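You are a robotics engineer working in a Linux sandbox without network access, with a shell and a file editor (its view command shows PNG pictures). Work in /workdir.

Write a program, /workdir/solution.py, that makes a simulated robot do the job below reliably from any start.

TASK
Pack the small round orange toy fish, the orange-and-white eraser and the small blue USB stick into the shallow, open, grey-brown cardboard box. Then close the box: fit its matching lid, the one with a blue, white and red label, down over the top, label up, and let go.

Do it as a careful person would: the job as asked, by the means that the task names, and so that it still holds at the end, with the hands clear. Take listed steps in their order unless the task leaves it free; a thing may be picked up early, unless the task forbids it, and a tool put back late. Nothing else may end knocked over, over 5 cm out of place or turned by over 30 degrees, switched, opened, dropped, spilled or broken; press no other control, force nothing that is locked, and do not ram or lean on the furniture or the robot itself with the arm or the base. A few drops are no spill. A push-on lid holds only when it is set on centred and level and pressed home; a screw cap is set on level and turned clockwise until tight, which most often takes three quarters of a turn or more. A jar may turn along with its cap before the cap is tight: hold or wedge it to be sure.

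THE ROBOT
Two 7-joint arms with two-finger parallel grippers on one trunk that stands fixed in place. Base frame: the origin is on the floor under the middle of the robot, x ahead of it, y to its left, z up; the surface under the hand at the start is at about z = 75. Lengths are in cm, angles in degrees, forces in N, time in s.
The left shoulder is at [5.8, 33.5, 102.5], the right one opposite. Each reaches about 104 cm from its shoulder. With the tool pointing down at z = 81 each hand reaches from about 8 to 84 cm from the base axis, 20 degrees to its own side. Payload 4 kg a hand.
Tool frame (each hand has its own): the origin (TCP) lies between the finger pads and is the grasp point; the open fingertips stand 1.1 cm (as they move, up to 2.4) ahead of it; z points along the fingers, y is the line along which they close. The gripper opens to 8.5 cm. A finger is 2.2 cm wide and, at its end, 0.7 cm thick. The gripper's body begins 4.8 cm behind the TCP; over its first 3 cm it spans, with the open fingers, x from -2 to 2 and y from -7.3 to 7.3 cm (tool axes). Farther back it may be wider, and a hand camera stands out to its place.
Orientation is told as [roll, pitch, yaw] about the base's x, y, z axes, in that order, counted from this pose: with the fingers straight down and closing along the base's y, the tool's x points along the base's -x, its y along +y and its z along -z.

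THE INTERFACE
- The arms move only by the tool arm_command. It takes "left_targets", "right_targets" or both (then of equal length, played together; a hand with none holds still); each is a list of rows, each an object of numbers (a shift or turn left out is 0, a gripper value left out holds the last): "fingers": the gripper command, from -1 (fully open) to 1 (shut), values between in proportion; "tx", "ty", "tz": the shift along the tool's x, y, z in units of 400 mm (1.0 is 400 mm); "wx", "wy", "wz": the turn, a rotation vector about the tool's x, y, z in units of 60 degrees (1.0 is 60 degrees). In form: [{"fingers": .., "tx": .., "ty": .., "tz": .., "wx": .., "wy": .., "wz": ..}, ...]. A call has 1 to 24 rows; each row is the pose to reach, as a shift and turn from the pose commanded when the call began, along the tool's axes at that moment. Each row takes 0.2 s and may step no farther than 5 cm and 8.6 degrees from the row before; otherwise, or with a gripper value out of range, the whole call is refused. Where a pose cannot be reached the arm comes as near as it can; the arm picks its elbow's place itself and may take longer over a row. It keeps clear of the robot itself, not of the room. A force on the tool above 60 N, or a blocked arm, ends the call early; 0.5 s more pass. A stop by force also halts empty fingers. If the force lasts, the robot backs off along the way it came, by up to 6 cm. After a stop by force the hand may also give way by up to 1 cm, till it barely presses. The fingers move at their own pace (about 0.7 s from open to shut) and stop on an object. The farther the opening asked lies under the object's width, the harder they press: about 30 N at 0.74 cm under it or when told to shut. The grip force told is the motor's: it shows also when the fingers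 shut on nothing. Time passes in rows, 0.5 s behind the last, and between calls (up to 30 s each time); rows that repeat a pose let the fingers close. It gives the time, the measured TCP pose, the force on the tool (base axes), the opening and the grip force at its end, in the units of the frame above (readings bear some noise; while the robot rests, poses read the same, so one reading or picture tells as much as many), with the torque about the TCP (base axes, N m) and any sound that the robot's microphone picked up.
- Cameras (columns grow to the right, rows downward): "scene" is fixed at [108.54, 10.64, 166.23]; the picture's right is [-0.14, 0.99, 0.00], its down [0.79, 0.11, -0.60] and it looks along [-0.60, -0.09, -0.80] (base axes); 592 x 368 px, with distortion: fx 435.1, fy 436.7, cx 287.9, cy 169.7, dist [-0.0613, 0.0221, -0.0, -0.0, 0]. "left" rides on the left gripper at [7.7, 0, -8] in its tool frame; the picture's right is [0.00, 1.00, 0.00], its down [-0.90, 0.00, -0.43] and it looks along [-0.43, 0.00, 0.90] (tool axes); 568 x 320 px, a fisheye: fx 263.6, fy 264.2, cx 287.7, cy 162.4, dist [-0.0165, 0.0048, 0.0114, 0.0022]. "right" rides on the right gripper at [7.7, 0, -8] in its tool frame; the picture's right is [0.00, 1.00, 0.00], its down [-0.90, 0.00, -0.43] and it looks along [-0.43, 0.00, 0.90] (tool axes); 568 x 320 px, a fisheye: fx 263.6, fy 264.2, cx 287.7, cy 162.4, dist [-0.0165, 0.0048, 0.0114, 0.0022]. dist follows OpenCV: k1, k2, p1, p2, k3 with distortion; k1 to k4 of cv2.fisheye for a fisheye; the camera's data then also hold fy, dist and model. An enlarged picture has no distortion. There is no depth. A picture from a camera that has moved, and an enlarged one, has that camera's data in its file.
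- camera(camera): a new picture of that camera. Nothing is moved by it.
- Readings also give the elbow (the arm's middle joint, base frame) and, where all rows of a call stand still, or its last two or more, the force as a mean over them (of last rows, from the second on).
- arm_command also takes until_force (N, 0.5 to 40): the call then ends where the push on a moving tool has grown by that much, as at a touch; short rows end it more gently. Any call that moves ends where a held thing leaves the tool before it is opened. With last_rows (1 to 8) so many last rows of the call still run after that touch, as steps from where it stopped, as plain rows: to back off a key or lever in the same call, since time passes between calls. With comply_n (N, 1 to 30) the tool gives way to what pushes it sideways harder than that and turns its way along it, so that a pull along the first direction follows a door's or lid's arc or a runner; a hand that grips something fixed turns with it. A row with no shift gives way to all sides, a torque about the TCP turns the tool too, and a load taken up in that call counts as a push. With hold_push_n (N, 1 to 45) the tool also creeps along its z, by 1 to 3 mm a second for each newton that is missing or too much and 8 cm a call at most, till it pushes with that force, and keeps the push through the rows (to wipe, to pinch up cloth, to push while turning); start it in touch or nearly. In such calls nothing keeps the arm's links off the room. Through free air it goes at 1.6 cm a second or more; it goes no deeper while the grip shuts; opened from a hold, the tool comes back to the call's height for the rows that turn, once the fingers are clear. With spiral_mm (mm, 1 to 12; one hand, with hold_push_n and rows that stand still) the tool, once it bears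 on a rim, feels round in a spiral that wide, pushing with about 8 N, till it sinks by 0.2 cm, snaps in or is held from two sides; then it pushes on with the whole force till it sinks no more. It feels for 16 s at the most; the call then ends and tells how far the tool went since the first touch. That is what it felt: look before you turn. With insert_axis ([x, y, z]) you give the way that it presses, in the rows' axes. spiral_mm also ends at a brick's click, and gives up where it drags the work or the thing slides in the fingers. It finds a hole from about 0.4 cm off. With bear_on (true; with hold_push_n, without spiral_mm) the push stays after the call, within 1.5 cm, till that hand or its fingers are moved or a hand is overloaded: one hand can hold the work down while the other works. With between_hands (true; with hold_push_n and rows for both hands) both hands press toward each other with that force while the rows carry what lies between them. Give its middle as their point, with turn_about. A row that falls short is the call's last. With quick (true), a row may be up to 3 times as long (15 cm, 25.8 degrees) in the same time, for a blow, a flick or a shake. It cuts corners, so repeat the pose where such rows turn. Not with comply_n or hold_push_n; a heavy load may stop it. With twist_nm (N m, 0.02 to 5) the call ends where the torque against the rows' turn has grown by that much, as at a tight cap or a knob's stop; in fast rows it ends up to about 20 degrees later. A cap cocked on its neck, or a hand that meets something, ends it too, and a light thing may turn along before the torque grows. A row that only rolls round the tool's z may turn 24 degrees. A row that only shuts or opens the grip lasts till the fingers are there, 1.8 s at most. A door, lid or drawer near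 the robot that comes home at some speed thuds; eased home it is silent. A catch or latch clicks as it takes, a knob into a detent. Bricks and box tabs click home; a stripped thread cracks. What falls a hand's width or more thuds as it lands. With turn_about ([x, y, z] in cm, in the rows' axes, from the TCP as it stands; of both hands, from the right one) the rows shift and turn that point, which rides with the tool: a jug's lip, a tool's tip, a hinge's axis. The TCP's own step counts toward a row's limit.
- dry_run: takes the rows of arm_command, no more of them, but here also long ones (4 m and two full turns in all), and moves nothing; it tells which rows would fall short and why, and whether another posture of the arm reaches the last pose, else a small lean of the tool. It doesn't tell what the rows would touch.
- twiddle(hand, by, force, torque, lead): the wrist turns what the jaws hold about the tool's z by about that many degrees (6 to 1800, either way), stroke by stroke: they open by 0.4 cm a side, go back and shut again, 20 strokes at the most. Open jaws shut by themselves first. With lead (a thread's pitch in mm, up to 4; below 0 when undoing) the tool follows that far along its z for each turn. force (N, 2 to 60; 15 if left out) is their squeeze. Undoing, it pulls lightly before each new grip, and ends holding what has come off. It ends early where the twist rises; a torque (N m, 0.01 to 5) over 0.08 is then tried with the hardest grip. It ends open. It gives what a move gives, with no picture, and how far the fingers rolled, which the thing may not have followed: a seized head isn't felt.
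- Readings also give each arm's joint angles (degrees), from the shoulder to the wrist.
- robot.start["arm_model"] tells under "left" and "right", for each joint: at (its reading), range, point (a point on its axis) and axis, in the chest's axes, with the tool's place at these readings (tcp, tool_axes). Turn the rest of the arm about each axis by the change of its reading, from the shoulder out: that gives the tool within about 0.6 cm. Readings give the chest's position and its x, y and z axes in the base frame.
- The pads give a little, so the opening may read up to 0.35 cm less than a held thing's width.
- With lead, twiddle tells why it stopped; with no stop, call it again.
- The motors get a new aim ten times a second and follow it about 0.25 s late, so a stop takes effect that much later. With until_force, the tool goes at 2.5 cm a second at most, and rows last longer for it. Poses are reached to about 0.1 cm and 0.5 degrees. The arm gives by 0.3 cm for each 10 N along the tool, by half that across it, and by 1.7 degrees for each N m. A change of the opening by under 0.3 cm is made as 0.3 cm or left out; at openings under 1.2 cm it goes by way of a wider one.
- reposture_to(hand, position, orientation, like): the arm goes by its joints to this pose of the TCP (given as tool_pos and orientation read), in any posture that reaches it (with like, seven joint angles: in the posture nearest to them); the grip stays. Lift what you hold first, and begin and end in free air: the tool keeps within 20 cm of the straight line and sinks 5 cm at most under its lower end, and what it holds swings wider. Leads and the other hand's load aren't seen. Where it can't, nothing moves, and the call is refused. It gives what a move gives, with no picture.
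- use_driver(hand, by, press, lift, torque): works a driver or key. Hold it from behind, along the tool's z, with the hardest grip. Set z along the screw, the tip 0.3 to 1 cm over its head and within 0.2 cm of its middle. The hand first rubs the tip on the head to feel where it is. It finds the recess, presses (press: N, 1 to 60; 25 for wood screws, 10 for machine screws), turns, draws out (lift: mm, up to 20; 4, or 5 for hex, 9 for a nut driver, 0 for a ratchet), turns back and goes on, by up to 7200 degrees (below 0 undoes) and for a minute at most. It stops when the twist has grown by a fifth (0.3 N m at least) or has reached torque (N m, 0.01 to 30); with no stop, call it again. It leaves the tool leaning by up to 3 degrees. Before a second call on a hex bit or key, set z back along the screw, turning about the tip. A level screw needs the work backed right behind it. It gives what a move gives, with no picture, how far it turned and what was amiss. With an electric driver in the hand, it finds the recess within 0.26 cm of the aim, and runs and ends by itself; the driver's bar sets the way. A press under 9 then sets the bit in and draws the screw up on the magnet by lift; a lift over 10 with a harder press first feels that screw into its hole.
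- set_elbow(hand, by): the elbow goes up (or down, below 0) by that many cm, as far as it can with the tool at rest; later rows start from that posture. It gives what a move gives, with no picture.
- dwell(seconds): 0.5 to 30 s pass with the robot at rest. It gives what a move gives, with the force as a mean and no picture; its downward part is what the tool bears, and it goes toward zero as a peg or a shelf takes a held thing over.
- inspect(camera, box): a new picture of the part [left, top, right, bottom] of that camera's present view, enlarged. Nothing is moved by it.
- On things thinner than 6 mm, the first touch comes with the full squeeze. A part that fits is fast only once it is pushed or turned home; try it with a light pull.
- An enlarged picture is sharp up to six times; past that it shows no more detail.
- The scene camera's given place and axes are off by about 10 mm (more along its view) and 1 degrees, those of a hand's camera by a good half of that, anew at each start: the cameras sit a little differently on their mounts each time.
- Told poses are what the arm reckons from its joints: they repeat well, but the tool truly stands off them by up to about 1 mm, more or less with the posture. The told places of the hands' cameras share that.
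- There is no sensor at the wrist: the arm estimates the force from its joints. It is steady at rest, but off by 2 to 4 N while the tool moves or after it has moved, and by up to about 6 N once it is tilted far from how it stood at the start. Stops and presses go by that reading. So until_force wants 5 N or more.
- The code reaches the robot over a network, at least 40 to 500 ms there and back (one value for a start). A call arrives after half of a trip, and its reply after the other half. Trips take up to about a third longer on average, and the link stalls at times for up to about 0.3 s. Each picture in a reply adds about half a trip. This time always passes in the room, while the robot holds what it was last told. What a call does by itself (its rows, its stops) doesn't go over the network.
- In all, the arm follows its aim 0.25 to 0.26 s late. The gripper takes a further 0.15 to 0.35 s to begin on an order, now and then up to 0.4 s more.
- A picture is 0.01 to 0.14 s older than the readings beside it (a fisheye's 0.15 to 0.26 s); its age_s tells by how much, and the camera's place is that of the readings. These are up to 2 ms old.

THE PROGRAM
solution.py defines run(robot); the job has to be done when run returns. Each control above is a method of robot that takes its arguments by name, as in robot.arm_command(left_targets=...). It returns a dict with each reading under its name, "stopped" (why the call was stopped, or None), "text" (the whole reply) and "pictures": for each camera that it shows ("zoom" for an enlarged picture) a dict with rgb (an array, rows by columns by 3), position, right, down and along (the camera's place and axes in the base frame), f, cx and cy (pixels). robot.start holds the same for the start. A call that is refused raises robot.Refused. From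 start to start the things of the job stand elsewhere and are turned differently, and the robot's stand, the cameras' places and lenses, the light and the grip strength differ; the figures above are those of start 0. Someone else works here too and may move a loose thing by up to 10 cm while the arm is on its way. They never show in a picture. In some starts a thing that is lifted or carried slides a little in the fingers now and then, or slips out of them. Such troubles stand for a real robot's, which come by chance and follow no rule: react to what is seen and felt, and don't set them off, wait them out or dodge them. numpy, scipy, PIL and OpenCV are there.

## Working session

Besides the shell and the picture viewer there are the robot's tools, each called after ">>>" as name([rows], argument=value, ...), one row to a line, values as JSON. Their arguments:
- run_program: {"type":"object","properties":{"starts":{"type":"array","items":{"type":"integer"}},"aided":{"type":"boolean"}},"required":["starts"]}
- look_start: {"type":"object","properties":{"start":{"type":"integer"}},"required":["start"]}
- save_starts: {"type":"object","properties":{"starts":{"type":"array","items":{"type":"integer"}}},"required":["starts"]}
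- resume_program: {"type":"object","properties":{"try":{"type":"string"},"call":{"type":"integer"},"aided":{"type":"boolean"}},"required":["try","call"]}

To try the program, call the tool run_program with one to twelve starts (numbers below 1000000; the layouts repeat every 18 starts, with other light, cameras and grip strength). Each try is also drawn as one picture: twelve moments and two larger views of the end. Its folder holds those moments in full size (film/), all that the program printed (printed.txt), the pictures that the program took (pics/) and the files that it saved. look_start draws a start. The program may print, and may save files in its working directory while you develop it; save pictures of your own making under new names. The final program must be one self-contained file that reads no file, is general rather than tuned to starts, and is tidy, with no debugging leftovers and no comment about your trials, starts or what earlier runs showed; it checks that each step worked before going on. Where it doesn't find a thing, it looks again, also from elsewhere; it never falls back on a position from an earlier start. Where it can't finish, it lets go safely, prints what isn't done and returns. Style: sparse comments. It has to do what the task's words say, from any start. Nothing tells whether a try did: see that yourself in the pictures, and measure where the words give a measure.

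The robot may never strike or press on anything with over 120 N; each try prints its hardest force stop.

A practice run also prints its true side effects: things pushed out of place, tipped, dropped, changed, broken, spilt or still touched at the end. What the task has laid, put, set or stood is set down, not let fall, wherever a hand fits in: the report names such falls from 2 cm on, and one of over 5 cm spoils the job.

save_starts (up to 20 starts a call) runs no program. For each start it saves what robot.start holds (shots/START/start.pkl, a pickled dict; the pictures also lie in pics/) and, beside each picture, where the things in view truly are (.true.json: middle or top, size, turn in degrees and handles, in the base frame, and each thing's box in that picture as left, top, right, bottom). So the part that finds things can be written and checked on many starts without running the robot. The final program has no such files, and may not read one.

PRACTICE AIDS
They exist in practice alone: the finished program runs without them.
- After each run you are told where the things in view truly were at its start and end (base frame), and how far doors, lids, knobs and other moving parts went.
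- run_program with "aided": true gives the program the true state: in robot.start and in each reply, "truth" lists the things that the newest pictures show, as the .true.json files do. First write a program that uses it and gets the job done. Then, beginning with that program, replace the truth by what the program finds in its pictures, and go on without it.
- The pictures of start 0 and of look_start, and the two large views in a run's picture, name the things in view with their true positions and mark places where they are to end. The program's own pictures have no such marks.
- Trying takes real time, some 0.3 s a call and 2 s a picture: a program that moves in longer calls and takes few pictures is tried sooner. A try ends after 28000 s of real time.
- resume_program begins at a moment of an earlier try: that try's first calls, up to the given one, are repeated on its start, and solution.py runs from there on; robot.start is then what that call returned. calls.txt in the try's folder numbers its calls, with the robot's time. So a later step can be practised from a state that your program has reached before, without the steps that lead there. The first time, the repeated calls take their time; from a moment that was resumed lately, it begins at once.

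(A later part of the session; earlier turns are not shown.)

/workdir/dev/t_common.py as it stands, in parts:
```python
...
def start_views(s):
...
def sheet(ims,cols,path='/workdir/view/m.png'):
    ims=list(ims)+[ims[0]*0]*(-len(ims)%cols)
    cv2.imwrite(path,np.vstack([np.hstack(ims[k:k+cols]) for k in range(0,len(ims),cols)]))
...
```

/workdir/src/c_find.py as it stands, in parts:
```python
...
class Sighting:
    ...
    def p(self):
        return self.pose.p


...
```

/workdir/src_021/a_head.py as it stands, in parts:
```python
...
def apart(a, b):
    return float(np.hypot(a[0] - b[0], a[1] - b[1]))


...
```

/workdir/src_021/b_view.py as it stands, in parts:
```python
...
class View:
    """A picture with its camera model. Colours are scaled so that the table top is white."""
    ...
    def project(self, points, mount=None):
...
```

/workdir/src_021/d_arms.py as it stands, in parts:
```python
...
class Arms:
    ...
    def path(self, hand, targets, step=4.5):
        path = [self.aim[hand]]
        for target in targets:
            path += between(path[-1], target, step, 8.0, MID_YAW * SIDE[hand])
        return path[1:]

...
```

>>> run_program(starts=[207,208,209,210,211,212,213,214,215,7310,48211,905533])

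```text
start 207: the program ran to its end; ended at 255 s after 140 calls; force stops 0; side effects: none; picture: runs/023_start207/film.png
truly, at the start (base frame, cm): toy fish middle [60.6, 30.1, 76.5], turned 130.0 degrees; flat cardboard box middle [54.5, -2.3, 76.9], turned 5.0 degrees; eraser middle [55.3, 11.0, 75.6], turned -131.0 degrees; usb stick middle [72.1, 33.3, 75.4], turned -70.0 degrees; cardboard box lid middle [48.4, -26.5, 75.9], turned -45.0 degrees; spare power adapter middle [57.0, 23.0, 77.6], turned -90.0 degrees; cassette middle [71.5, -10.0, 75.6], turned -87.0 degrees; patch lead plug middle [69.7, 24.8, 75.5], turned -171.0 degrees; patch lead plug middle [68.1, 0.7, 75.5], turned -11.0 degrees; rechargeable battery middle [78.0, -29.3, 76.1], turned -90.0 degrees; recorder record key middle [75.5, 13.4, 80.6], slid to -0.0 (shut 0.0, open 0.3); rechargeable battery middle [78.0, -31.9, 76.1], turned -90.0 degrees; patch lead middle [69.3, 12.9, 75.3]; recorder stop key middle [75.5, 2.6, 80.6], slid to -0.0 (shut 0.0, open 0.3); wooden tray middle [78.0, -33.0, 75.6], turned -90.0 degrees; rechargeable battery middle [78.0, -34.5, 76.1], turned -90.0 degrees
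truly, at the end (base frame, cm): flat cardboard box middle [55.6, -3.1, 76.9], turned 5.0 degrees; cardboard box lid middle [55.6, -3.0, 78.1], turned 5.0 degrees; studio headphones middle [48.2, 69.5, 79.2], turned -66.0 degrees; vape pen middle [45.9, 88.2, 75.6], turned 68.0 degrees; vape mouthpiece middle [50.9, 86.2, 75.6], turned 68.0 degrees; pencil middle [69.0, -70.0, 75.4], turned -87.0 degrees; wireless headset middle [70.7, 75.4, 79.0], turned -66.0 degrees
truly, parts that move: recorder record key slides from 0 (shut) to 3 (open) mm: -0 at the start, -0 to -0 on the way, -0 at the end; recorder stop key slides from 0 (shut) to 3 (open) mm: -0 at the start, -0 to -0 on the way, -0 at the end; recorder forward key slides from 0 (shut) to 3 (open) mm: -0 at the start, -0 to -0 on the way, -0 at the end; recorder rewind key slides from 0 (shut) to 3 (open) mm: -0 at the start, -0 to -0 on the way, -0 at the end; recorder play key slides from 0 (shut) to 3 (open) mm: -0 at the start, -0 to -0 on the way, -0 at the end; recorder lid turns from 0 (shut) to 95 (open) degrees: -0 at the start, -0 to -0 on the way, -0 at the end
Done.

start 208: the program ran to its end; ended at 240 s after 131 calls; force stops 0; side effects: none; picture: runs/023_start208/film.png
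truly, at the start (base frame, cm): toy fish middle [58.2, 4.4, 76.5], turned 135.0 degrees; flat cardboard box middle [45.5, -16.8, 76.9], turned -51.0 degrees; eraser middle [42.9, 20.9, 75.6], turned -5.0 degrees; usb stick middle [67.1, 38.3, 75.4], turned -70.0 degrees; cardboard box lid middle [53.1, -40.4, 75.9], turned 174.0 degrees; spare power adapter middle [52.0, 28.0, 77.6], turned -90.0 degrees; patch lead plug middle [63.1, 5.7, 75.5], turned -11.0 degrees; recorder rewind key middle [70.5, 13.0, 80.6], slid to -0.0 (shut 0.0, open 0.3); recorder forward key middle [70.5, 10.3, 80.6], slid to -0.0 (shut 0.0, open 0.3); recorder play key middle [70.5, 15.7, 80.6], slid to -0.0 (shut 0.0, open 0.3); recorder stop key middle [70.5, 7.6, 80.6], slid to -0.0 (shut 0.0, open 0.3); patch lead middle [64.3, 17.9, 75.3]; recorder record key middle [70.5, 18.4, 80.6], slid to -0.0 (shut 0.0, open 0.3); rechargeable battery middle [73.0, -26.9, 76.1], turned -90.0 degrees; rechargeable battery middle [73.0, -29.5, 76.1], turned -90.0 degrees; rechargeable battery middle [73.0, -24.3, 76.1], turned -90.0 degrees
truly, at the end (base frame, cm): toy fish middle [46.0, -11.7, 76.9], turned 138.0 degrees; flat cardboard box middle [46.9, -16.9, 76.9], turned -52.0 degrees; eraser middle [50.8, -19.0, 76.0], turned -3.0 degrees; cardboard box lid middle [46.9, -16.8, 78.1], turned 128.0 degrees; studio headphones middle [43.2, 74.5, 79.2], turned -66.0 degrees; pencil middle [64.0, -65.0, 75.4], turned -87.0 degrees; wireless headset middle [65.7, 80.4, 79.0], turned -66.0 degrees; sponge middle [69.0, -45.0, 76.6]; spare power adapter middle [52.0, 28.0, 77.6], turned -90.0 degrees
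truly, parts that move: recorder rewind key slides from 0 (shut) to 3 (open) mm: -0 at the start, -0 to -0 on the way, -0 at the end; recorder forward key slides from 0 (shut) to 3 (open) mm: -0 at the start, -0 to -0 on the way, -0 at the end; recorder play key slides from 0 (shut) to 3 (open) mm: -0 at the start, -0 to -0 on the way, -0 at the end; recorder stop key slides from 0 (shut) to 3 (open) mm: -0 at the start, -0 to -0 on the way, -0 at the end; recorder record key slides from 0 (shut) to 3 (open) mm: -0 at the start, -0 to -0 on the way, -0 at the end; notebook cover turns from 0 (shut) to 178 (open) degrees: -0 at the start, -0 to -0 on the way, -0 at the end; right spring contact slides from 0 (shut) to 3 (open) mm: -0 at the start, -0 to -0 on the way, -0 at the end; left spring contact slides from 0 (shut) to 3 (open) mm: -0 at the start, -0 to -0 on the way, -0 at the end
Done.

start 209: the program ran to its end; ended at 263 s after 124 calls; force stops 0; side effects: none; picture: runs/023_start209/film.png
truly, at the start (base frame, cm): toy fish middle [54.2, 13.9, 76.5], turned -32.0 degrees; flat cardboard box middle [50.6, -5.6, 76.9], turned -81.0 degrees; eraser middle [47.3, 28.9, 75.6], turned 29.0 degrees; usb stick middle [72.1, 38.3, 75.4], turned -70.0 degrees; cardboard box lid middle [49.8, -28.6, 75.9], turned -171.0 degrees; spare power adapter middle [57.0, 28.0, 77.6], turned -90.0 degrees; patch lead plug middle [69.7, 29.8, 75.5], turned -171.0 degrees; recorder record key middle [75.5, 18.4, 80.6], slid to -0.0 (shut 0.0, open 0.3); patch lead middle [69.3, 17.9, 75.3]; recorder play key middle [75.5, 15.7, 80.6], slid to -0.0 (shut 0.0, open 0.3); recorder rewind key middle [75.5, 13.0, 80.6], slid to -0.0 (shut 0.0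, open 0.3); recorder forward key middle [75.5, 10.3, 80.6], slid to -0.0 (shut 0.0, open 0.3); recorder stop key middle [75.5, 7.6, 80.6], slid to -0.0 (shut 0.0, open 0.3); patch lead plug middle [68.1, 5.7, 75.5], turned -11.0 degrees; cassette middle [71.5, -5.0, 75.6], turned -87.0 degrees; rechargeable battery middle [78.0, -24.3, 76.1], turned -90.0 degrees
truly, at the end (base frame, cm): toy fish middle [54.0, -12.3, 76.9], turned 10.0 degrees; flat cardboard box middle [51.7, -6.4, 76.9], turned -82.0 degrees; eraser middle [52.7, -1.6, 76.0], turned 49.0 degrees; cardboard box lid middle [51.6, -6.3, 78.1], turned 98.0 degrees; studio headphones middle [48.2, 74.5, 79.2], turned -66.0 degrees; pencil middle [69.0, -65.0, 75.4], turned -87.0 degrees; vape mouthpiece middle [50.9, 91.2, 75.6], turned 68.0 degrees; vape pen middle [45.9, 93.2, 75.6], turned 68.0 degrees; wireless headset middle [70.7, 80.4, 79.0], turned -66.0 degrees; spare power adapter middle [57.0, 28.0, 77.6], turned -90.0 degrees
truly, parts that move: recorder record key slides from 0 (shut) to 3 (open) mm: -0 at the start, -0 to -0 on the way, -0 at the end; recorder play key slides from 0 (shut) to 3 (open) mm: -0 at the start, -0 to -0 on the way, -0 at the end; recorder rewind key slides from 0 (shut) to 3 (open) mm: -0 at the start, -0 to -0 on the way, -0 at the end; recorder forward key slides from 0 (shut) to 3 (open) mm: -0 at the start, -0 to -0 on the way, -0 at the end; recorder stop key slides from 0 (shut) to 3 (open) mm: -0 at the start, -0 to -0 on the way, -0 at the end; recorder lid turns from 0 (shut) to 95 (open) degrees: -0 at the start, -0 to -0 on the way, -0 at the end; tape head slides from 0 (shut) to 3 (open) mm: -0 at the start, -0 to -0 on the way, -0 at the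 end; left spring contact slides from 0 (shut) to 3 (open) mm: -0 at the start, -0 to -0 on the way, -0 at the end
Done.

start 210: the program ran to its end; ended at 236 s after 121 calls; force stops 0; side effects: none; picture: runs/023_start210/film.png
truly, at the start (base frame, cm): toy fish middle [46.0, 20.3, 76.5], turned 127.0 degrees; flat cardboard box middle [49.2, -8.1, 76.9], turned -25.0 degrees; eraser middle [43.8, 10.9, 75.6], turned 165.0 degrees; usb stick middle [67.1, 38.3, 75.4], turned -70.0 degrees; cardboard box lid middle [49.5, -35.7, 75.9], turned -111.0 degrees; spare power adapter middle [52.0, 28.0, 77.6], turned -90.0 degrees; recorder play key middle [70.5, 15.7, 80.6], slid to -0.0 (shut 0.0, open 0.3); recorder rewind key middle [70.5, 13.0, 80.6], slid to -0.0 (shut 0.0, open 0.3); recorder record key middle [70.5, 18.4, 80.6], slid to -0.0 (shut 0.0, open 0.3); patch lead middle [64.3, 17.9, 75.3]; recorder forward key middle [70.5, 10.3, 80.6], slid to -0.0 (shut 0.0, open 0.3); patch lead plug middle [63.1, 5.7, 75.5], turned -11.0 degrees; recorder stop key middle [70.5, 7.6, 80.6], slid to -0.0 (shut 0.0, open 0.3); patch lead plug middle [64.7, 29.8, 75.5], turned -171.0 degrees; recorder lid middle [77.7, 13.0, 80.8], turned to -0.0 degrees (shut 0.0, open 95.0); cassette middle [66.5, -5.0, 75.6], turned -87.0 degrees
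truly, at the end (base frame, cm): toy fish middle [56.5, -8.7, 76.9], turned 64.0 degrees; flat cardboard box middle [50.5, -7.6, 76.9], turned -25.0 degrees; cardboard box lid middle [50.5, -7.7, 78.1], turned 155.0 degrees; studio headphones middle [43.2, 74.5, 79.2], turned -66.0 degrees; pencil middle [64.0, -65.0, 75.4], turned -87.0 degrees; spare power adapter middle [52.0, 28.0, 77.6], turned -90.0 degrees; sponge middle [69.0, -45.0, 76.6]
truly, parts that move: recorder play key slides from 0 (shut) to 3 (open) mm: -0 at the start, -0 to -0 on the way, -0 at the end; recorder rewind key slides from 0 (shut) to 3 (open) mm: -0 at the start, -0 to -0 on the way, -0 at the end; recorder record key slides from 0 (shut) to 3 (open) mm: -0 at the start, -0 to -0 on the way, -0 at the end; recorder forward key slides from 0 (shut) to 3 (open) mm: -0 at the start, -0 to -0 on the way, -0 at the end; recorder stop key slides from 0 (shut) to 3 (open) mm: -0 at the start, -0 to -0 on the way, -0 at the end; recorder lid turns from 0 (shut) to 95 (open) degrees: -0 at the start, -0 to -0 on the way, -0 at the end; tape head slides from 0 (shut) to 3 (open) mm: -0 at the start, -0 to -0 on the way, -0 at the end; right spring contact slides from 0 (shut) to 3 (open) mm: -0 at the start, -0 to -0 on the way, -0 at the end
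Done.

start 211: the program ran to its end; ended at 197 s after 112 calls; force stops 0; side effects: none; picture: runs/023_start211/film.png
truly, at the start (base frame, cm): toy fish middle [48.5, 8.8, 76.5], turned -81.0 degrees; flat cardboard box middle [41.3, -6.3, 76.9], turned -74.0 degrees; eraser middle [58.7, -4.7, 75.6], turned 92.0 degrees; usb stick middle [67.1, 33.3, 75.4], turned -70.0 degrees; cardboard box lid middle [52.3, -40.9, 75.9], turned -80.0 degrees; spare power adapter middle [52.0, 23.0, 77.6], turned -90.0 degrees; recorder record key middle [70.5, 13.4, 80.6], slid to -0.0 (shut 0.0, open 0.3); recorder play key middle [70.5, 10.7, 80.6], slid to -0.0 (shut 0.0, open 0.3); patch lead middle [64.3, 12.9, 75.3]; patch lead plug middle [64.7, 24.8, 75.5], turned -171.0 degrees; recorder rewind key middle [70.5, 8.0, 80.6], slid to -0.0 (shut 0.0, open 0.3); recorder forward key middle [70.5, 5.3, 80.6], slid to -0.0 (shut 0.0, open 0.3); recorder stop key middle [70.5, 2.6, 80.6], slid to -0.0 (shut 0.0, open 0.3); patch lead plug middle [63.1, 0.7, 75.5], turned -11.0 degrees; recorder lid middle [77.7, 8.0, 80.8], turned to -0.0 degrees (shut 0.0, open 95.0); cassette middle [79.0, 24.5, 75.6], turned -82.0 degrees
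truly, at the end (base frame, cm): flat cardboard box middle [42.4, -7.0, 76.9], turned -74.0 degrees; cardboard box lid middle [42.5, -7.1, 78.1], turned -74.0 degrees; studio headphones middle [43.2, 69.5, 79.2], turned -66.0 degrees; vape mouthpiece middle [45.9, 86.2, 75.6], turned 68.0 degrees; vape pen middle [40.9, 88.2, 75.6], turned 68.0 degrees; pencil middle [64.0, -70.0, 75.4], turned -87.0 degrees; wireless headset middle [65.7, 75.4, 79.0], turned -66.0 degrees; sponge middle [69.0, -50.0, 76.6]; C6 piano key middle [61.4, 88.5, 79.2], turned to -0.0 degrees (shut 0.0, open 3.0); B5 piano key middle [60.6, 90.6, 79.2], turned to -0.0 degrees (shut 0.0, open 3.0); coiled headphone cable middle [63.5, 87.5, 75.8]; A5 piano key middle [60.6, 93.1, 79.2], turned to -0.0 degrees (shut 0.0, open 3.0)
truly, parts that move: recorder record key slides from 0 (shut) to 3 (open) mm: -0 at the start, -0 to -0 on the way, -0 at the end; recorder play key slides from 0 (shut) to 3 (open) mm: -0 at the start, -0 to -0 on the way, -0 at the end; recorder rewind key slides from 0 (shut) to 3 (open) mm: -0 at the start, -0 to -0 on the way, -0 at the end; recorder forward key slides from 0 (shut) to 3 (open) mm: -0 at the start, -0 to -0 on the way, -0 at the end; recorder stop key slides from 0 (shut) to 3 (open) mm: -0 at the start, -0 to -0 on the way, -0 at the end; recorder lid turns from 0 (shut) to 95 (open) degrees: -0 at the start, -0 to -0 on the way, -0 at the end; C6 piano key turns from 0 (shut) to 3 (open) degrees: -0 at the start, -0 to -0 on the way, -0 at the end; B5 piano key turns from 0 (shut) to 3 (open) degrees: -0 at the start, -0 to -0 on the way, -0 at the end
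Done.

start 212: the program ran to its end; ended at 245 s after 133 calls; force stops 0; side effects: none; picture: runs/023_start212/film.png
truly, at the start (base frame, cm): toy fish middle [52.5, 12.7, 76.5], turned -23.0 degrees; flat cardboard box middle [56.4, -17.7, 76.9], turned 52.0 degrees; eraser middle [42.9, 5.7, 75.6], turned -10.0 degrees; usb stick middle [72.1, 33.3, 75.4], turned -70.0 degrees; cardboard box lid middle [47.5, -50.2, 75.9], turned -85.0 degrees; spare power adapter middle [57.0, 23.0, 77.6], turned -90.0 degrees; patch lead middle [69.3, 12.9, 75.3]; recorder record key middle [75.5, 13.4, 80.6], slid to -0.0 (shut 0.0, open 0.3); recorder play key middle [75.5, 10.7, 80.6], slid to -0.0 (shut 0.0, open 0.3); recorder rewind key middle [75.5, 8.0, 80.6], slid to -0.0 (shut 0.0, open 0.3); patch lead plug middle [68.1, 0.7, 75.5], turned -11.0 degrees; recorder forward key middle [75.5, 5.3, 80.6], slid to -0.0 (shut 0.0, open 0.3); patch lead plug middle [69.7, 24.8, 75.5], turned -171.0 degrees; recorder stop key middle [75.5, 2.6, 80.6], slid to -0.0 (shut 0.0, open 0.3)
truly, at the end (base frame, cm): flat cardboard box middle [57.9, -17.3, 76.9], turned 52.0 degrees; eraser middle [62.2, -14.7, 76.0], turned 6.0 degrees; cardboard box lid middle [57.9, -17.2, 78.1], turned -128.0 degrees; studio headphones middle [48.2, 69.5, 79.2], turned -66.0 degrees; pencil middle [69.0, -70.0, 75.4], turned -87.0 degrees; wireless headset middle [70.7, 75.4, 79.0], turned -66.0 degrees
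truly, parts that move: recorder record key slides from 0 (shut) to 3 (open) mm: -0 at the start, -0 to -0 on the way, -0 at the end; recorder play key slides from 0 (shut) to 3 (open) mm: -0 at the start, -0 to -0 on the way, -0 at the end; recorder rewind key slides from 0 (shut) to 3 (open) mm: -0 at the start, -0 to -0 on the way, -0 at the end; recorder forward key slides from 0 (shut) to 3 (open) mm: -0 at the start, -0 to -0 on the way, -0 at the end; recorder stop key slides from 0 (shut) to 3 (open) mm: -0 at the start, -0 to -0 on the way, -0 at the end; notebook cover turns from 0 (shut) to 178 (open) degrees: -0 at the start, -0 to -0 on the way, -0 at the end; recorder lid turns from 0 (shut) to 95 (open) degrees: -0 at the start, -0 to -0 on the way, -0 at the end; tape head slides from 0 (shut) to 3 (open) mm: -0 at the start, -0 to -0 on the way, -0 at the end
Done.

start 213: the program ran to its end; ended at 236 s after 135 calls; force stops 0; side effects: none; picture: runs/023_start213/film.png
truly, at the start (base frame, cm): toy fish middle [50.4, 15.9, 76.5], turned -103.0 degrees; flat cardboard box middle [48.1, -8.7, 76.9], turned 59.0 degrees; eraser middle [43.2, 23.6, 75.6], turned 90.0 degrees; usb stick middle [72.1, 28.3, 75.4], turned -70.0 degrees; cardboard box lid middle [54.2, -45.6, 75.9], turned 123.0 degrees; spare power adapter middle [57.0, 18.0, 77.6], turned -90.0 degrees; cassette middle [71.5, -15.0, 75.6], turned -87.0 degrees; patch lead plug middle [68.1, -4.3, 75.5], turned -11.0 degrees; recorder stop key middle [75.5, -2.4, 80.6], slid to -0.0 (shut 0.0, open 0.3); recorder forward key middle [75.5, 0.3, 80.6], slid to -0.0 (shut 0.0, open 0.3); rechargeable battery middle [78.0, -34.3, 76.1], turned -90.0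 degrees; rechargeable battery middle [78.0, -36.9, 76.1], turned -90.0 degrees; recorder rewind key middle [75.5, 3.0, 80.6], slid to -0.0 (shut 0.0, open 0.3); wooden tray middle [78.0, -38.0, 75.6], turned -90.0 degrees; patch lead plug middle [69.7, 19.8, 75.5], turned -171.0 degrees; rechargeable battery middle [78.0, -39.5, 76.1], turned -90.0 degrees
truly, at the end (base frame, cm): flat cardboard box middle [48.1, -8.6, 76.9], turned 59.0 degrees; cardboard box lid middle [48.0, -8.5, 78.1], turned 59.0 degrees; studio headphones middle [48.2, 64.5, 79.2], turned -66.0 degrees; wireless headset middle [70.7, 70.4, 79.0], turned -66.0 degrees; pencil middle [69.0, -75.0, 75.4], turned -87.0 degrees; sponge middle [74.0, -55.0, 76.6]
truly, parts that move: recorder stop key slides from 0 (shut) to 3 (open) mm: -0 at the start, -0 to -0 on the way, -0 at the end; recorder forward key slides from 0 (shut) to 3 (open) mm: -0 at the start, -0 to -0 on the way, -0 at the end; recorder rewind key slides from 0 (shut) to 3 (open) mm: -0 at the start, -0 to -0 on the way, -0 at the end; C6 piano key turns from 0 (shut) to 3 (open) degrees: -0 at the start, -0 to -0 on the way, -0 at the end; B5 piano key turns from 0 (shut) to 3 (open) degrees: -0 at the start, -0 to -0 on the way, -0 at the end; A5 piano key turns from 0 (shut) to 3 (open) degrees: -0 at the start, -0 to -0 on the way, -0 at the end; recorder play key slides from 0 (shut) to 3 (open) mm: -0 at the start, -0 to -0 on the way, -0 at the end; recorder record key slides from 0 (shut) to 3 (open) mm: -0 at the start, -0 to -0 on the way, -0 at the end
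Done.

start 214: the program ran to its end; ended at 259 s after 131 calls; force stops 0; side effects: none; picture: runs/023_start214/film.png
truly, at the start (base frame, cm): toy fish middle [62.7, -8.3, 76.5], turned 83.0 degrees; flat cardboard box middle [55.4, 5.5, 76.9], turned 176.0 degrees; eraser middle [55.4, 33.9, 75.6], turned 57.0 degrees; usb stick middle [72.1, 33.3, 75.4], turned -70.0 degrees; cardboard box lid middle [57.5, -45.6, 75.9], turned 3.0 degrees; spare power adapter middle [57.0, 23.0, 77.6], turned -90.0 degrees; patch lead plug middle [69.7, 24.8, 75.5], turned -171.0 degrees; cassette middle [71.5, -10.0, 75.6], turned -87.0 degrees; patch lead middle [69.3, 12.9, 75.3]; recorder record key middle [75.5, 13.4, 80.6], slid to -0.0 (shut 0.0, open 0.3); recorder play key middle [75.5, 10.7, 80.6], slid to -0.0 (shut 0.0, open 0.3); patch lead plug middle [68.1, 0.7, 75.5], turned -11.0 degrees; rechargeable battery middle [78.0, -29.3, 76.1], turned -90.0 degrees; rechargeable battery middle [78.0, -31.9, 76.1], turned -90.0 degrees; recorder rewind key middle [75.5, 8.0, 80.6], slid to -0.0 (shut 0.0, open 0.3); recorder stop key middle [75.5, 2.6, 80.6], slid to -0.0 (shut 0.0, open 0.3)
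truly, at the end (base frame, cm): flat cardboard box middle [56.4, 6.4, 76.9], turned 176.0 degrees; cardboard box lid middle [56.3, 6.4, 78.1], turned -4.0 degrees; studio headphones middle [48.2, 69.5, 79.2], turned -66.0 degrees; pencil middle [69.0, -70.0, 75.4], turned -87.0 degrees; sponge middle [74.0, -50.0, 76.6]
truly, parts that move: recorder record key slides from 0 (shut) to 3 (open) mm: -0 at the start, -0 to -0 on the way, -0 at the end; recorder play key slides from 0 (shut) to 3 (open) mm: -0 at the start, -0 to -0 on the way, -0 at the end; recorder rewind key slides from 0 (shut) to 3 (open) mm: -0 at the start, -0 to -0 on the way, -0 at the end; recorder stop key slides from 0 (shut) to 3 (open) mm: -0 at the start, -0 to -0 on the way, -0 at the end; notebook cover turns from 0 (shut) to 178 (open) degrees: -0 at the start, -0 to -0 on the way, -0 at the end; right spring contact slides from 0 (shut) to 3 (open) mm: -0 at the start, -0 to -0 on the way, -0 at the end; left spring contact slides from 0 (shut) to 3 (open) mm: -0 at the start, -0 to -0 on the way, -0 at the end; recorder forward key slides from 0 (shut) to 3 (open) mm: -0 at the start, -0 to -0 on the way, -0 at the end
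Done.

start 215: the program ran to its end; ended at 248 s after 132 calls; force stops 0; side effects: none; picture: runs/023_start215/film.png
truly, at the start (base frame, cm): toy fish middle [43.8, 9.3, 76.5], turned -26.0 degrees; flat cardboard box middle [54.1, -18.5, 76.9], turned 93.0 degrees; eraser middle [57.5, -3.0, 75.6], turned 88.0 degrees; usb stick middle [72.1, 33.3, 75.4], turned -70.0 degrees; cardboard box lid middle [45.9, -43.7, 75.9], turned -92.0 degrees; spare power adapter middle [57.0, 23.0, 77.6], turned -90.0 degrees; cassette middle [71.5, -10.0, 75.6], turned -87.0 degrees; patch lead plug middle [68.1, 0.7, 75.5], turned -11.0 degrees; recorder rewind key middle [75.5, 8.0, 80.6], slid to -0.0 (shut 0.0, open 0.3); recorder forward key middle [75.5, 5.3, 80.6], slid to -0.0 (shut 0.0, open 0.3); recorder play key middle [75.5, 10.7, 80.6], slid to -0.0 (shut 0.0, open 0.3); rechargeable battery middle [78.0, -29.3, 76.1], turned -90.0 degrees; patch lead middle [69.3, 12.9, 75.3]; recorder stop key middle [75.5, 2.6, 80.6], slid to -0.0 (shut 0.0, open 0.3); recorder record key middle [75.5, 13.4, 80.6], slid to -0.0 (shut 0.0, open 0.3); rechargeable battery middle [78.0, -31.9, 76.1], turned -90.0 degrees
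truly, at the end (base frame, cm): toy fish middle [57.0, -24.7, 76.9], turned -20.0 degrees; flat cardboard box middle [55.1, -19.5, 76.9], turned 93.0 degrees; eraser middle [56.4, -14.4, 76.0], turned 47.0 degrees; cardboard box lid middle [55.0, -19.5, 78.1], turned -87.0 degrees; studio headphones middle [48.2, 69.5, 79.2], turned -66.0 degrees; vape pen middle [45.9, 88.2, 75.6], turned 68.0 degrees; vape mouthpiece middle [50.9, 86.2, 75.6], turned 68.0 degrees; pencil middle [69.0, -70.0, 75.4], turned -87.0 degrees; wireless headset middle [70.7, 75.4, 79.0], turned -66.0 degrees; end of the coiled cable middle [39.6, 96.8, 75.6], turned -79.0 degrees
truly, parts that move: recorder rewind key slides from 0 (shut) to 3 (open) mm: -0 at the start, -0 to -0 on the way, -0 at the end; recorder forward key slides from 0 (shut) to 3 (open) mm: -0 at the start, -0 to -0 on the way, -0 at the end; recorder play key slides from 0 (shut) to 3 (open) mm: -0 at the start, -0 to -0 on the way, -0 at the end; recorder stop key slides from 0 (shut) to 3 (open) mm: -0 at the start, -0 to -0 on the way, -0 at the end; recorder record key slides from 0 (shut) to 3 (open) mm: -0 at the start, -0 to -0 on the way, -0 at the end; recorder lid turns from 0 (shut) to 95 (open) degrees: -0 at the start, -0 to -0 on the way, -0 at the end; notebook cover turns from 0 (shut) to 178 (open) degrees: -0 at the start, -0 to -0 on the way, -0 at the end
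Done.

start 7310: the program ran to its end; ended at 219 s after 126 calls; force stops 0; side effects: none; picture: runs/023_start7310/film.png
truly, at the start (base frame, cm): toy fish middle [42.6, 6.1, 76.5], turned -103.0 degrees; flat cardboard box middle [49.9, -14.0, 76.9], turned 42.0 degrees; eraser middle [49.5, 22.5, 75.6], turned -164.0 degrees; usb stick middle [72.1, 28.3, 75.4], turned -70.0 degrees; cardboard box lid middle [59.0, -37.8, 75.9], turned -2.0 degrees; spare power adapter middle [57.0, 18.0, 77.6], turned -90.0 degrees; cassette middle [71.5, -15.0, 75.6], turned -87.0 degrees; patch lead plug middle [68.1, -4.3, 75.5], turned -11.0 degrees; patch lead plug middle [69.7, 19.8, 75.5], turned -171.0 degrees
truly, at the end (base frame, cm): flat cardboard box middle [51.4, -14.4, 76.9], turned 42.0 degrees; cardboard box lid middle [51.3, -14.3, 78.1], turned 42.0 degrees; studio headphones middle [48.2, 64.5, 79.2], turned -66.0 degrees; wireless headset middle [70.7, 70.4, 79.0], turned -66.0 degrees; pencil middle [69.0, -75.0, 75.4], turned -87.0 degrees; C6 piano key middle [66.4, 83.5, 79.2], turned to -0.0 degrees (shut 0.0, open 3.0); B5 piano key middle [65.6, 85.6, 79.2], turned to -0.0 degrees (shut 0.0, open 3.0); sponge middle [74.0, -55.0, 76.6]; A5 piano key middle [65.6, 88.1, 79.2], turned to -0.0 degrees (shut 0.0, open 3.0)
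truly, parts that move: C6 piano key turns from 0 (shut) to 3 (open) degrees: -0 at the start, -0 to -0 on the way, -0 at the end; B5 piano key turns from 0 (shut) to 3 (open) degrees: -0 at the start, -0 to -0 on the way, -0 at the end; A5 piano key turns from 0 (shut) to 3 (open) degrees: -0 at the start, -0 to -0 on the way, -0 at the end; right spring contact slides from 0 (shut) to 3 (open) mm: -0 at the start, -0 to -0 on the way, -0 at the end; left spring contact slides from 0 (shut) to 3 (open) mm: -0 at the start, -0 to -0 on the way, -0 at the end; recorder stop key slides from 0 (shut) to 3 (open) mm: -0 at the start, -0 to -0 on the way, -0 at the end; recorder forward key slides from 0 (shut) to 3 (open) mm: -0 at the start, -0 to -0 on the way, -0 at the end; recorder rewind key slides from 0 (shut) to 3 (open) mm: -0 at the start, -0 to -0 on the way, -0 at the end
Done.

start 48211: the program ran to its end; ended at 231 s after 134 calls; force stops 0; side effects: none; picture: runs/023_start48211/film.png
truly, at the start (base frame, cm): toy fish middle [41.5, 24.7, 76.5], turned -99.0 degrees; flat cardboard box middle [52.7, -5.2, 76.9], turned -136.0 degrees; eraser middle [48.8, 23.6, 75.6], turned -135.0 degrees; usb stick middle [72.1, 33.3, 75.4], turned -70.0 degrees; cardboard box lid middle [52.7, -30.7, 75.9], turned -51.0 degrees; spare power adapter middle [57.0, 23.0, 77.6], turned -90.0 degrees; patch lead plug middle [69.7, 24.8, 75.5], turned -171.0 degrees; recorder record key middle [75.5, 13.4, 80.6], slid to -0.0 (shut 0.0, open 0.3); patch lead middle [69.3, 12.9, 75.3]; recorder play key middle [75.5, 10.7, 80.6], slid to -0.0 (shut 0.0, open 0.3); recorder rewind key middle [75.5, 8.0, 80.6], slid to -0.0 (shut 0.0,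 open 0.3); cassette middle [71.5, -10.0, 75.6], turned -87.0 degrees; recorder forward key middle [75.5, 5.3, 80.6], slid to -0.0 (shut 0.0, open 0.3); patch lead plug middle [68.1, 0.7, 75.5], turned -11.0 degrees; recorder stop key middle [75.5, 2.6, 80.6], slid to -0.0 (shut 0.0, open 0.3)
truly, at the end (base frame, cm): flat cardboard box middle [54.4, -5.4, 76.9], turned -136.0 degrees; cardboard box lid middle [54.3, -5.3, 78.1], turned 44.0 degrees; studio headphones middle [48.2, 69.5, 79.2], turned -66.0 degrees; pencil middle [69.0, -70.0, 75.4], turned -87.0 degrees; wireless headset middle [70.7, 75.4, 79.0], turned -66.0 degrees
truly, parts that move: recorder record key slides from 0 (shut) to 3 (open) mm: -0 at the start, -0 to -0 on the way, -0 at the end; recorder play key slides from 0 (shut) to 3 (open) mm: -0 at the start, -0 to -0 on the way, -0 at the end; recorder rewind key slides from 0 (shut) to 3 (open) mm: -0 at the start, -0 to -0 on the way, -0 at the end; recorder forward key slides from 0 (shut) to 3 (open) mm: -0 at the start, -0 to -0 on the way, -0 at the end; recorder stop key slides from 0 (shut) to 3 (open) mm: -0 at the start, -0 to -0 on the way, -0 at the end; recorder lid turns from 0 (shut) to 95 (open) degrees: -0 at the start, -0 to -0 on the way, -0 at the end; tape head slides from 0 (shut) to 3 (open) mm: -0 at the start, -0 to -0 on the way, -0 at the end
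Done.

start 905533: the program ran to its end; ended at 226 s after 129 calls; force stops 0; side effects: none; picture: runs/023_start905533/film.png
truly, at the start (base frame, cm): toy fish middle [41.5, 24.7, 76.5], turned -99.0 degrees; flat cardboard box middle [52.7, -5.2, 76.9], turned -136.0 degrees; eraser middle [48.8, 23.6, 75.6], turned -135.0 degrees; usb stick middle [72.1, 33.3, 75.4], turned -70.0 degrees; cardboard box lid middle [52.7, -30.7, 75.9], turned -51.0 degrees; spare power adapter middle [57.0, 23.0, 77.6], turned -90.0 degrees; patch lead plug middle [69.7, 24.8, 75.5], turned -171.0 degrees; recorder record key middle [75.5, 13.4, 80.6], slid to -0.0 (shut 0.0, open 0.3); patch lead middle [69.3, 12.9, 75.3]; recorder play key middle [75.5, 10.7, 80.6], slid to -0.0 (shut 0.0, open 0.3); recorder rewind key middle [75.5, 8.0, 80.6], slid to -0.0 (shut 0.0, open 0.3); recorder forward key middle [75.5, 5.3, 80.6], slid to -0.0 (shut 0.0, open 0.3); recorder stop key middle [75.5, 2.6, 80.6], slid to -0.0 (shut 0.0, open 0.3); cassette middle [71.5, -10.0, 75.6], turned -87.0 degrees; patch lead plug middle [68.1, 0.7, 75.5], turned -11.0 degrees
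truly, at the end (base frame, cm): flat cardboard box middle [54.1, -5.4, 76.9], turned -136.0 degrees; cardboard box lid middle [54.0, -5.3, 78.1], turned 44.0 degrees; studio headphones middle [48.2, 69.5, 79.2], turned -66.0 degrees; vape pen middle [45.9, 88.2, 75.6], turned 68.0 degrees; vape mouthpiece middle [50.9, 86.2, 75.6], turned 68.0 degrees; pencil middle [69.0, -70.0, 75.4], turned -87.0 degrees; wireless headset middle [70.7, 75.4, 79.0], turned -66.0 degrees
truly, parts that move: recorder record key slides from 0 (shut) to 3 (open) mm: -0 at the start, -0 to -0 on the way, -0 at the end; recorder play key slides from 0 (shut) to 3 (open) mm: -0 at the start, -0 to -0 on the way, -0 at the end; recorder rewind key slides from 0 (shut) to 3 (open) mm: -0 at the start, -0 to -0 on the way, -0 at the end; recorder forward key slides from 0 (shut) to 3 (open) mm: -0 at the start, -0 to -0 on the way, -0 at the end; recorder stop key slides from 0 (shut) to 3 (open) mm: -0 at the start, -0 to -0 on the way, -0 at the end; recorder lid turns from 0 (shut) to 95 (open) degrees: -0 at the start, -0 to -0 on the way, -0 at the end; tape head slides from 0 (shut) to 3 (open) mm: -0 at the start, -0 to -0 on the way, -0 at the end
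Done.
```

```bash
cd /workdir && ls runs/023_start213 runs/023_start213/pics | head -70 | tr '\n' ' '; echo; cut -c1-200 runs/023_start213/calls.txt | sed -n 30,135p
```

```text
runs/023_start213: calls.txt film film.png pics printed.txt solution.py  runs/023_start213/pics: 000_left.json 000_left.png 000_right.json 000_right.png 000_scene.json 000_scene.png 004_right.json 004_right.png 006_right.json 006_right.png 009_right.json 009_right.png 011_right.json 011_right.png 014_right.json 014_right.png 018_left.json 018_left.png 020_left.json 020_left.png 023_left.json 023_left.png 025_left.json 025_left.png 028_left.json 028_left.png 030_left.json 030_left.png 032_left.json 032_left.png 040_left.json 040_left.png 046_left.json 046_left.png 049_left.json 049_left.png 052_left.json 052_left.png 060_left.json 060_left.png 066_left.json 066_left.png 069_left.json 069_left.png 071_left.json 071_left.png 080_left.json 080_left.png 086_left.json 086_left.png 090_right.json 090_right.png 092_right.json 092_right.png 095_right.json 095_right.png 097_right.json 097_right.png 102_left.json 102_left.png 103_right.json 
30 53.4 s arm_command
31 56.6 s arm_command
32 56.7 s camera
33 59.4 s arm_command
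34 60.8 s arm_command
35 62.0 s arm_command
36 64.4 s arm_command
37 64.5 s camera
38 67.8 s arm_command
39 67.9 s camera
40 71.3 s arm_command
41 71.3 s camera
42 73.1 s arm_command
43 76.5 s arm_command
44 78.1 s arm_command
45 79.5 s arm_command
46 83.5 s arm_command
47 83.6 s camera
48 86.6 s arm_command
49 88.0 s arm_command
50 89.2 s arm_command
51 91.0 s arm_command
52 91.1 s camera
53 95.1 s arm_command
54 95.2 s camera
55 99.0 s arm_command
56 99.0 s camera
57 100.3 s arm_command
58 103.7 s arm_command
59 105.3 s arm_command
60 106.7 s arm_command
61 112.6 s arm_command
62 112.7 s camera
63 115.6 s arm_command
64 117.0 s arm_command
65 118.3 s arm_command
66 121.3 s arm_command
67 121.4 s camera
68 126.6 s arm_command
69 128.6 s arm_command
70 128.7 s camera
71 133.3 s arm_command
72 133.4 s camera
73 136.2 s arm_command
74 136.3 s camera
75 138.2 s arm_command
76 138.2 s camera
77 142.4 s arm_command
78 147.8 s arm_command
79 148.6 s arm_command
80 148.7 s camera
81 148.9 s camera
82 149.2 s dry_run
83 150.5 s arm_command
84 152.3 s arm_command
85 154.1 s arm_command
86 155.3 s arm_command
87 155.4 s dry_run
88 159.2 s arm_command
89 159.2 s camera
90 159.4 s camera
91 160.5 s dry_run
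92 161.8 s arm_command
93 163.4 s arm_command
94 166.4 s arm_command
95 169.4 s arm_command
96 170.7 s arm_command
97 172.1 s arm_command
98 173.2 s arm_command
99 177.3 s arm_command
100 178.1 s arm_command
101 181.0 s arm_command
102 181.8 s arm_command
103 181.9 s camera
104 186.1 s arm_command
105 189.8 s arm_command
106 189.9 s camera
107 190.1 s camera
108 190.4 s dry_run
109 191.8 s arm_command
110 193.6 s arm_command
111 195.4 s arm_command
112 196.2 s arm_command
113 196.3 s dry_run
114 197.9 s arm_command
115 197.9 s camera
116 198.1 s camera
117 199.1 s dry_run
118 200.5 s arm_command
119 202.1 s arm_command
120 205.3 s arm_command
121 208.2 s arm_command
122 209.4 s arm_command
123 210.8 s arm_command
124 212.2 s arm_command
125 215.9 s arm_command
126 218.9 s arm_command
127 219.0 s camera
128 223.1 s arm_command
129 223.2 s camera
130 224.4 s arm_command
131 226.5 s arm_command
132 227.9 s arm_command
133 231.3 s arm_command
134 231.4 s camera
135 235.9 s arm_command
```

```bash
cd /workdir && ls runs/023_start213/pics/*.png | xargs -n1 basename | tr '\n' ' '; cat runs/023_start213/pics/086_left.json | head -c 700; echo; head -5 runs/023_start213/calls.txt; for d in runs/023_*; do echo -n "$d: "; awk '{printf "%s", ($4=="camera"?"c":($4=="dry_run"?"D":($4=="arm_command"?".":"R")))}' $d/calls.txt; echo; done
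```

```text
000_left.png 000_right.png 000_scene.png 004_right.png 006_right.png 009_right.png 011_right.png 014_right.png 018_left.png 020_left.png 023_left.png 025_left.png 028_left.png 030_left.png 032_left.png 040_left.png 046_left.png 049_left.png 052_left.png 060_left.png 066_left.png 069_left.png 071_left.png 080_left.png 086_left.png 090_right.png 092_right.png 095_right.png 097_right.png 102_left.png 103_right.png 112_left.png 113_right.png 128_right.png 131_left.png 132_right.png 141_left.png 142_right.png 155_right.png 157_right.png 163_right.png {"position": [46.12, -8.22, 101.78], "right": [0.1703, 0.9854, -0.0024], "down": [0.9494, -0.1635, 0.2685], "along": [0.2642, -0.048, -0.9633], "f": 263.6, "cx": 287.7, "cy": 162.4, "fy": 264.2, "dist": [-0.0165, 0.0048, 0.0114, 0.0022], "model": "fisheye", "age_s": 0.205}
1 8.6 s arm_command
2 11.0 s arm_command
3 11.0 s camera
4 12.6 s arm_command
5 12.7 s camera
runs/023_start207: .R..c.c.c.c.c...c.c.c.c.c.c.c.....c....c.c.c.....c....c.c.c.....c....c..c.c.c.c.c..c.c.c.c.c.c.c..c..c.c.c.c..ccD....D.ccD.........c.c....c.
runs/023_start208: ..c.c.c.c.c...c.c.c.c.c.c.c.....c....c.c.c.....c....c..c.c......c....c...c.c..c.c.c..c...c.c.c.c...ccD....D.ccD..........c.c....c..
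runs/023_start209: ..c.c.c.c.c..c.c.c.c.c.c.c.....c....c.c.c.....c....c.c.c.....c....c..c.c.c.c.c..c...c.c.c.c...ccD....D.ccD.........c.c....c.
runs/023_start210: ..c.c.c.c.c..c.c.c.c.c.c.c.....c....c.c.c......c.c.c.....c....c.c.c.....c....c...c.c.c.c...ccD....D.ccD.........c.c....c.
runs/023_start211: ..c.c.c.c.c...c.c.c.c.c.c.c.....c....c.c.c.....c....c.c.c.....c....c..c.c.c.c...ccD....D.ccD...........c.c....c.
runs/023_start212: ..c.c.c.c.c...c.c.c.c.c...c.c.c.....c....c.c.c.....c....c...c.c......c....c...c.c.c.c.c..c...c..c.c.c..ccD....D.ccD.........c.c....c.
runs/023_start213: ..c.c.c.c.c..c.c.c.c.c.c.c.....c....c.c.c.....c....c.c.c.....c....c..c.c.c.c...ccD....D.ccD...........c..ccD....D.ccD.........c.c....c.
runs/023_start214: ..c.c.c.c.c..c.c.c.c.c...c.c.....c....c...c.c.....c....c.c.c.....c....c..c.c.c.c.c..c..c.c.c.c..ccD....D.ccD...........c..c.....c..
runs/023_start215: ..c.c.c.c.c...c.c.c.c.c....c.c.c.....c....c.c.c.....c....c...c.c.....c....c...c.c.c.c.c..c..c.c.c.c..ccD....D.ccD..........c.c....c.
runs/023_start48211: ..c.c.c.c.c...c.c.c.c.c.c.c..c..c......c....c.c.c......c....c.c.c......c....c..c.c.c.c.c..c...c.c.c.c..ccD....D.ccD..........c.c....c.
runs/023_start7310: ..c.c.c.c.c...c.c.c.c.c.c.c.....c....c.c.c.....c....c.c.c......c....c...c.c.c.c.c..c..c.c.c.c..ccD....D.ccD..........c.c....c.
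runs/023_start905533: ..c.c.c.c.c...c.c.c.c.c.c.c..c.....c....c.c.c.....c....c..c.c.....c....c..c.c.c.c.c..c...c.c.c.c..ccD....D.ccD..........c.c....c.
```

View /workdir/runs/023_start213/film.png

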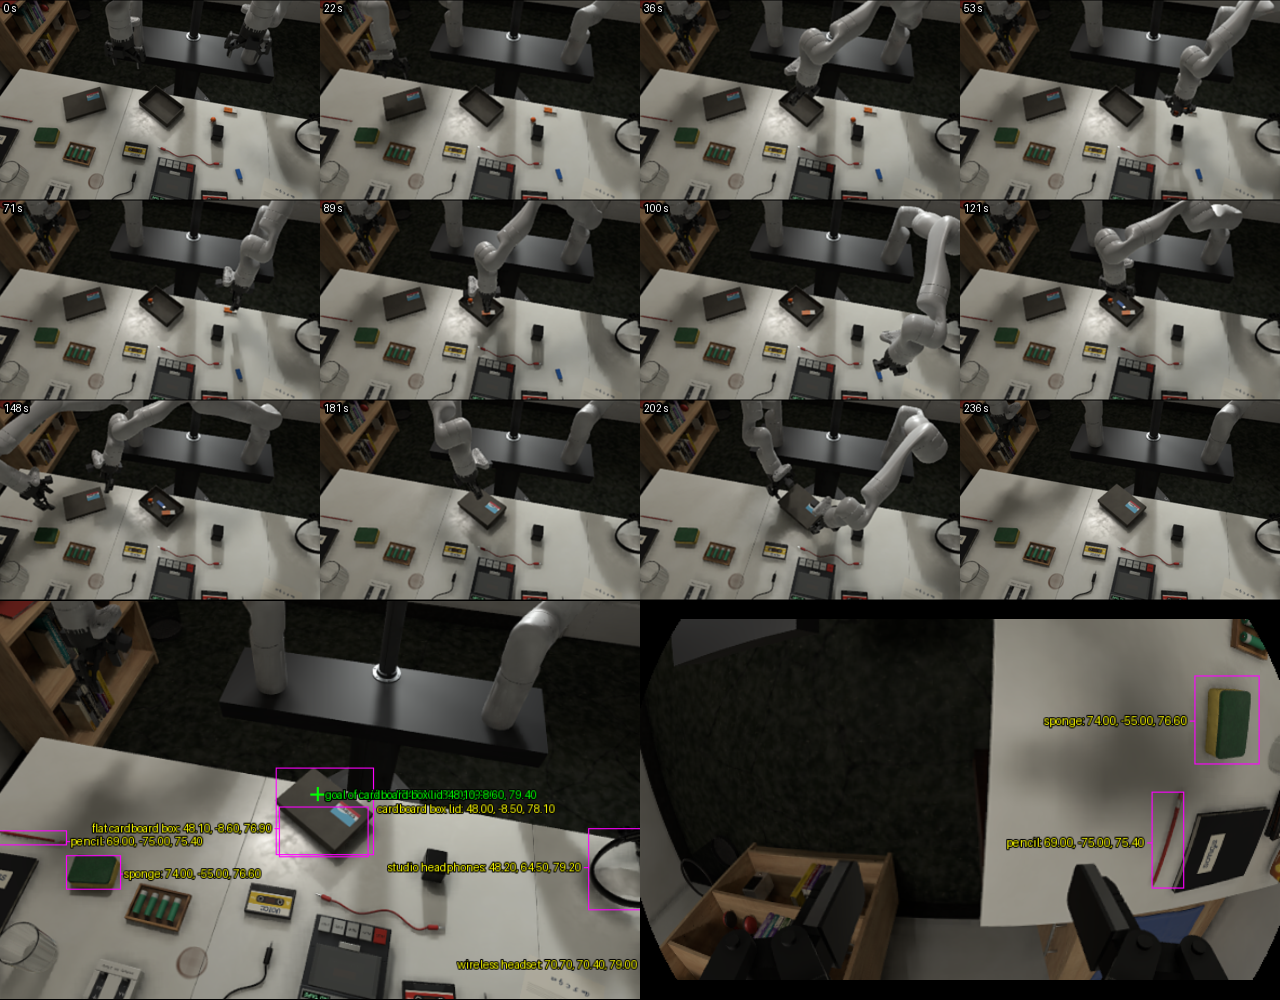

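```bash
cd /workdir/dev && cat > t_sheet.py <<'E'
from t_common import *
import re
def pics(d):
    out=[]
    for f in sorted(glob.glob(d+'/pics/*.png'))[3:]:
        j=json.load(open(f[:-4]+'.json')); out.append((f,j))
    return out
ims=[]
for d in sorted(glob.glob('/workdir/runs/023_*'),key=lambda d:int(d.split('start')[1])):
    s=int(d.split('start')[1]); _,T=start_views(s%18); c=np.array(T['flat cardboard box']['centre'])
    kinds=[l.split()[3] for l in open(d+'/calls.txt')]
    n=kinds[:kinds.index('dry_run')].count('camera')-2
    P=pics(d)[:n]
    def hit(j): p,a=np.array(j['position']),np.array(j['along']); return p+a*(75-p[2])/a[2]
    f,j=[x for x in P if apart(hit(x[1]),c)<9 and 95<x[1]['position'][2]<106][-1]
    im=cv2.imread(f); j['rgb']=im[...,::-1]
    v=View(j,'right',{'right':np.zeros(6)}); u=v.project(c[None])[0]
    im=cv2.getRectSubPix(im,(280,250),tuple(map(float,u))); im=((im/255.)**0.7*255).astype(np.uint8)
    cv2.putText(im,f'{s} {os.path.basename(f)[:-4]}',(4,16),0,0.5,(0,0,255),1); ims.append(im)
sheet(ims,4)
ims=[]
P=pics('/workdir/runs/023_start210')
for f,j in P[13:21]+[('/workdir/runs/023_start213/pics/128_right.png',0)]:
    im=cv2.resize(cv2.imread(f),(426,240)); cv2.putText(im,f.split('023_')[1],(4,16),0,0.5,(0,0,255),1); ims.append(im)
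sheet(ims,3,'/workdir/view/m2.png')
E
python3 t_sheet.py
```

```text
(no output)
```

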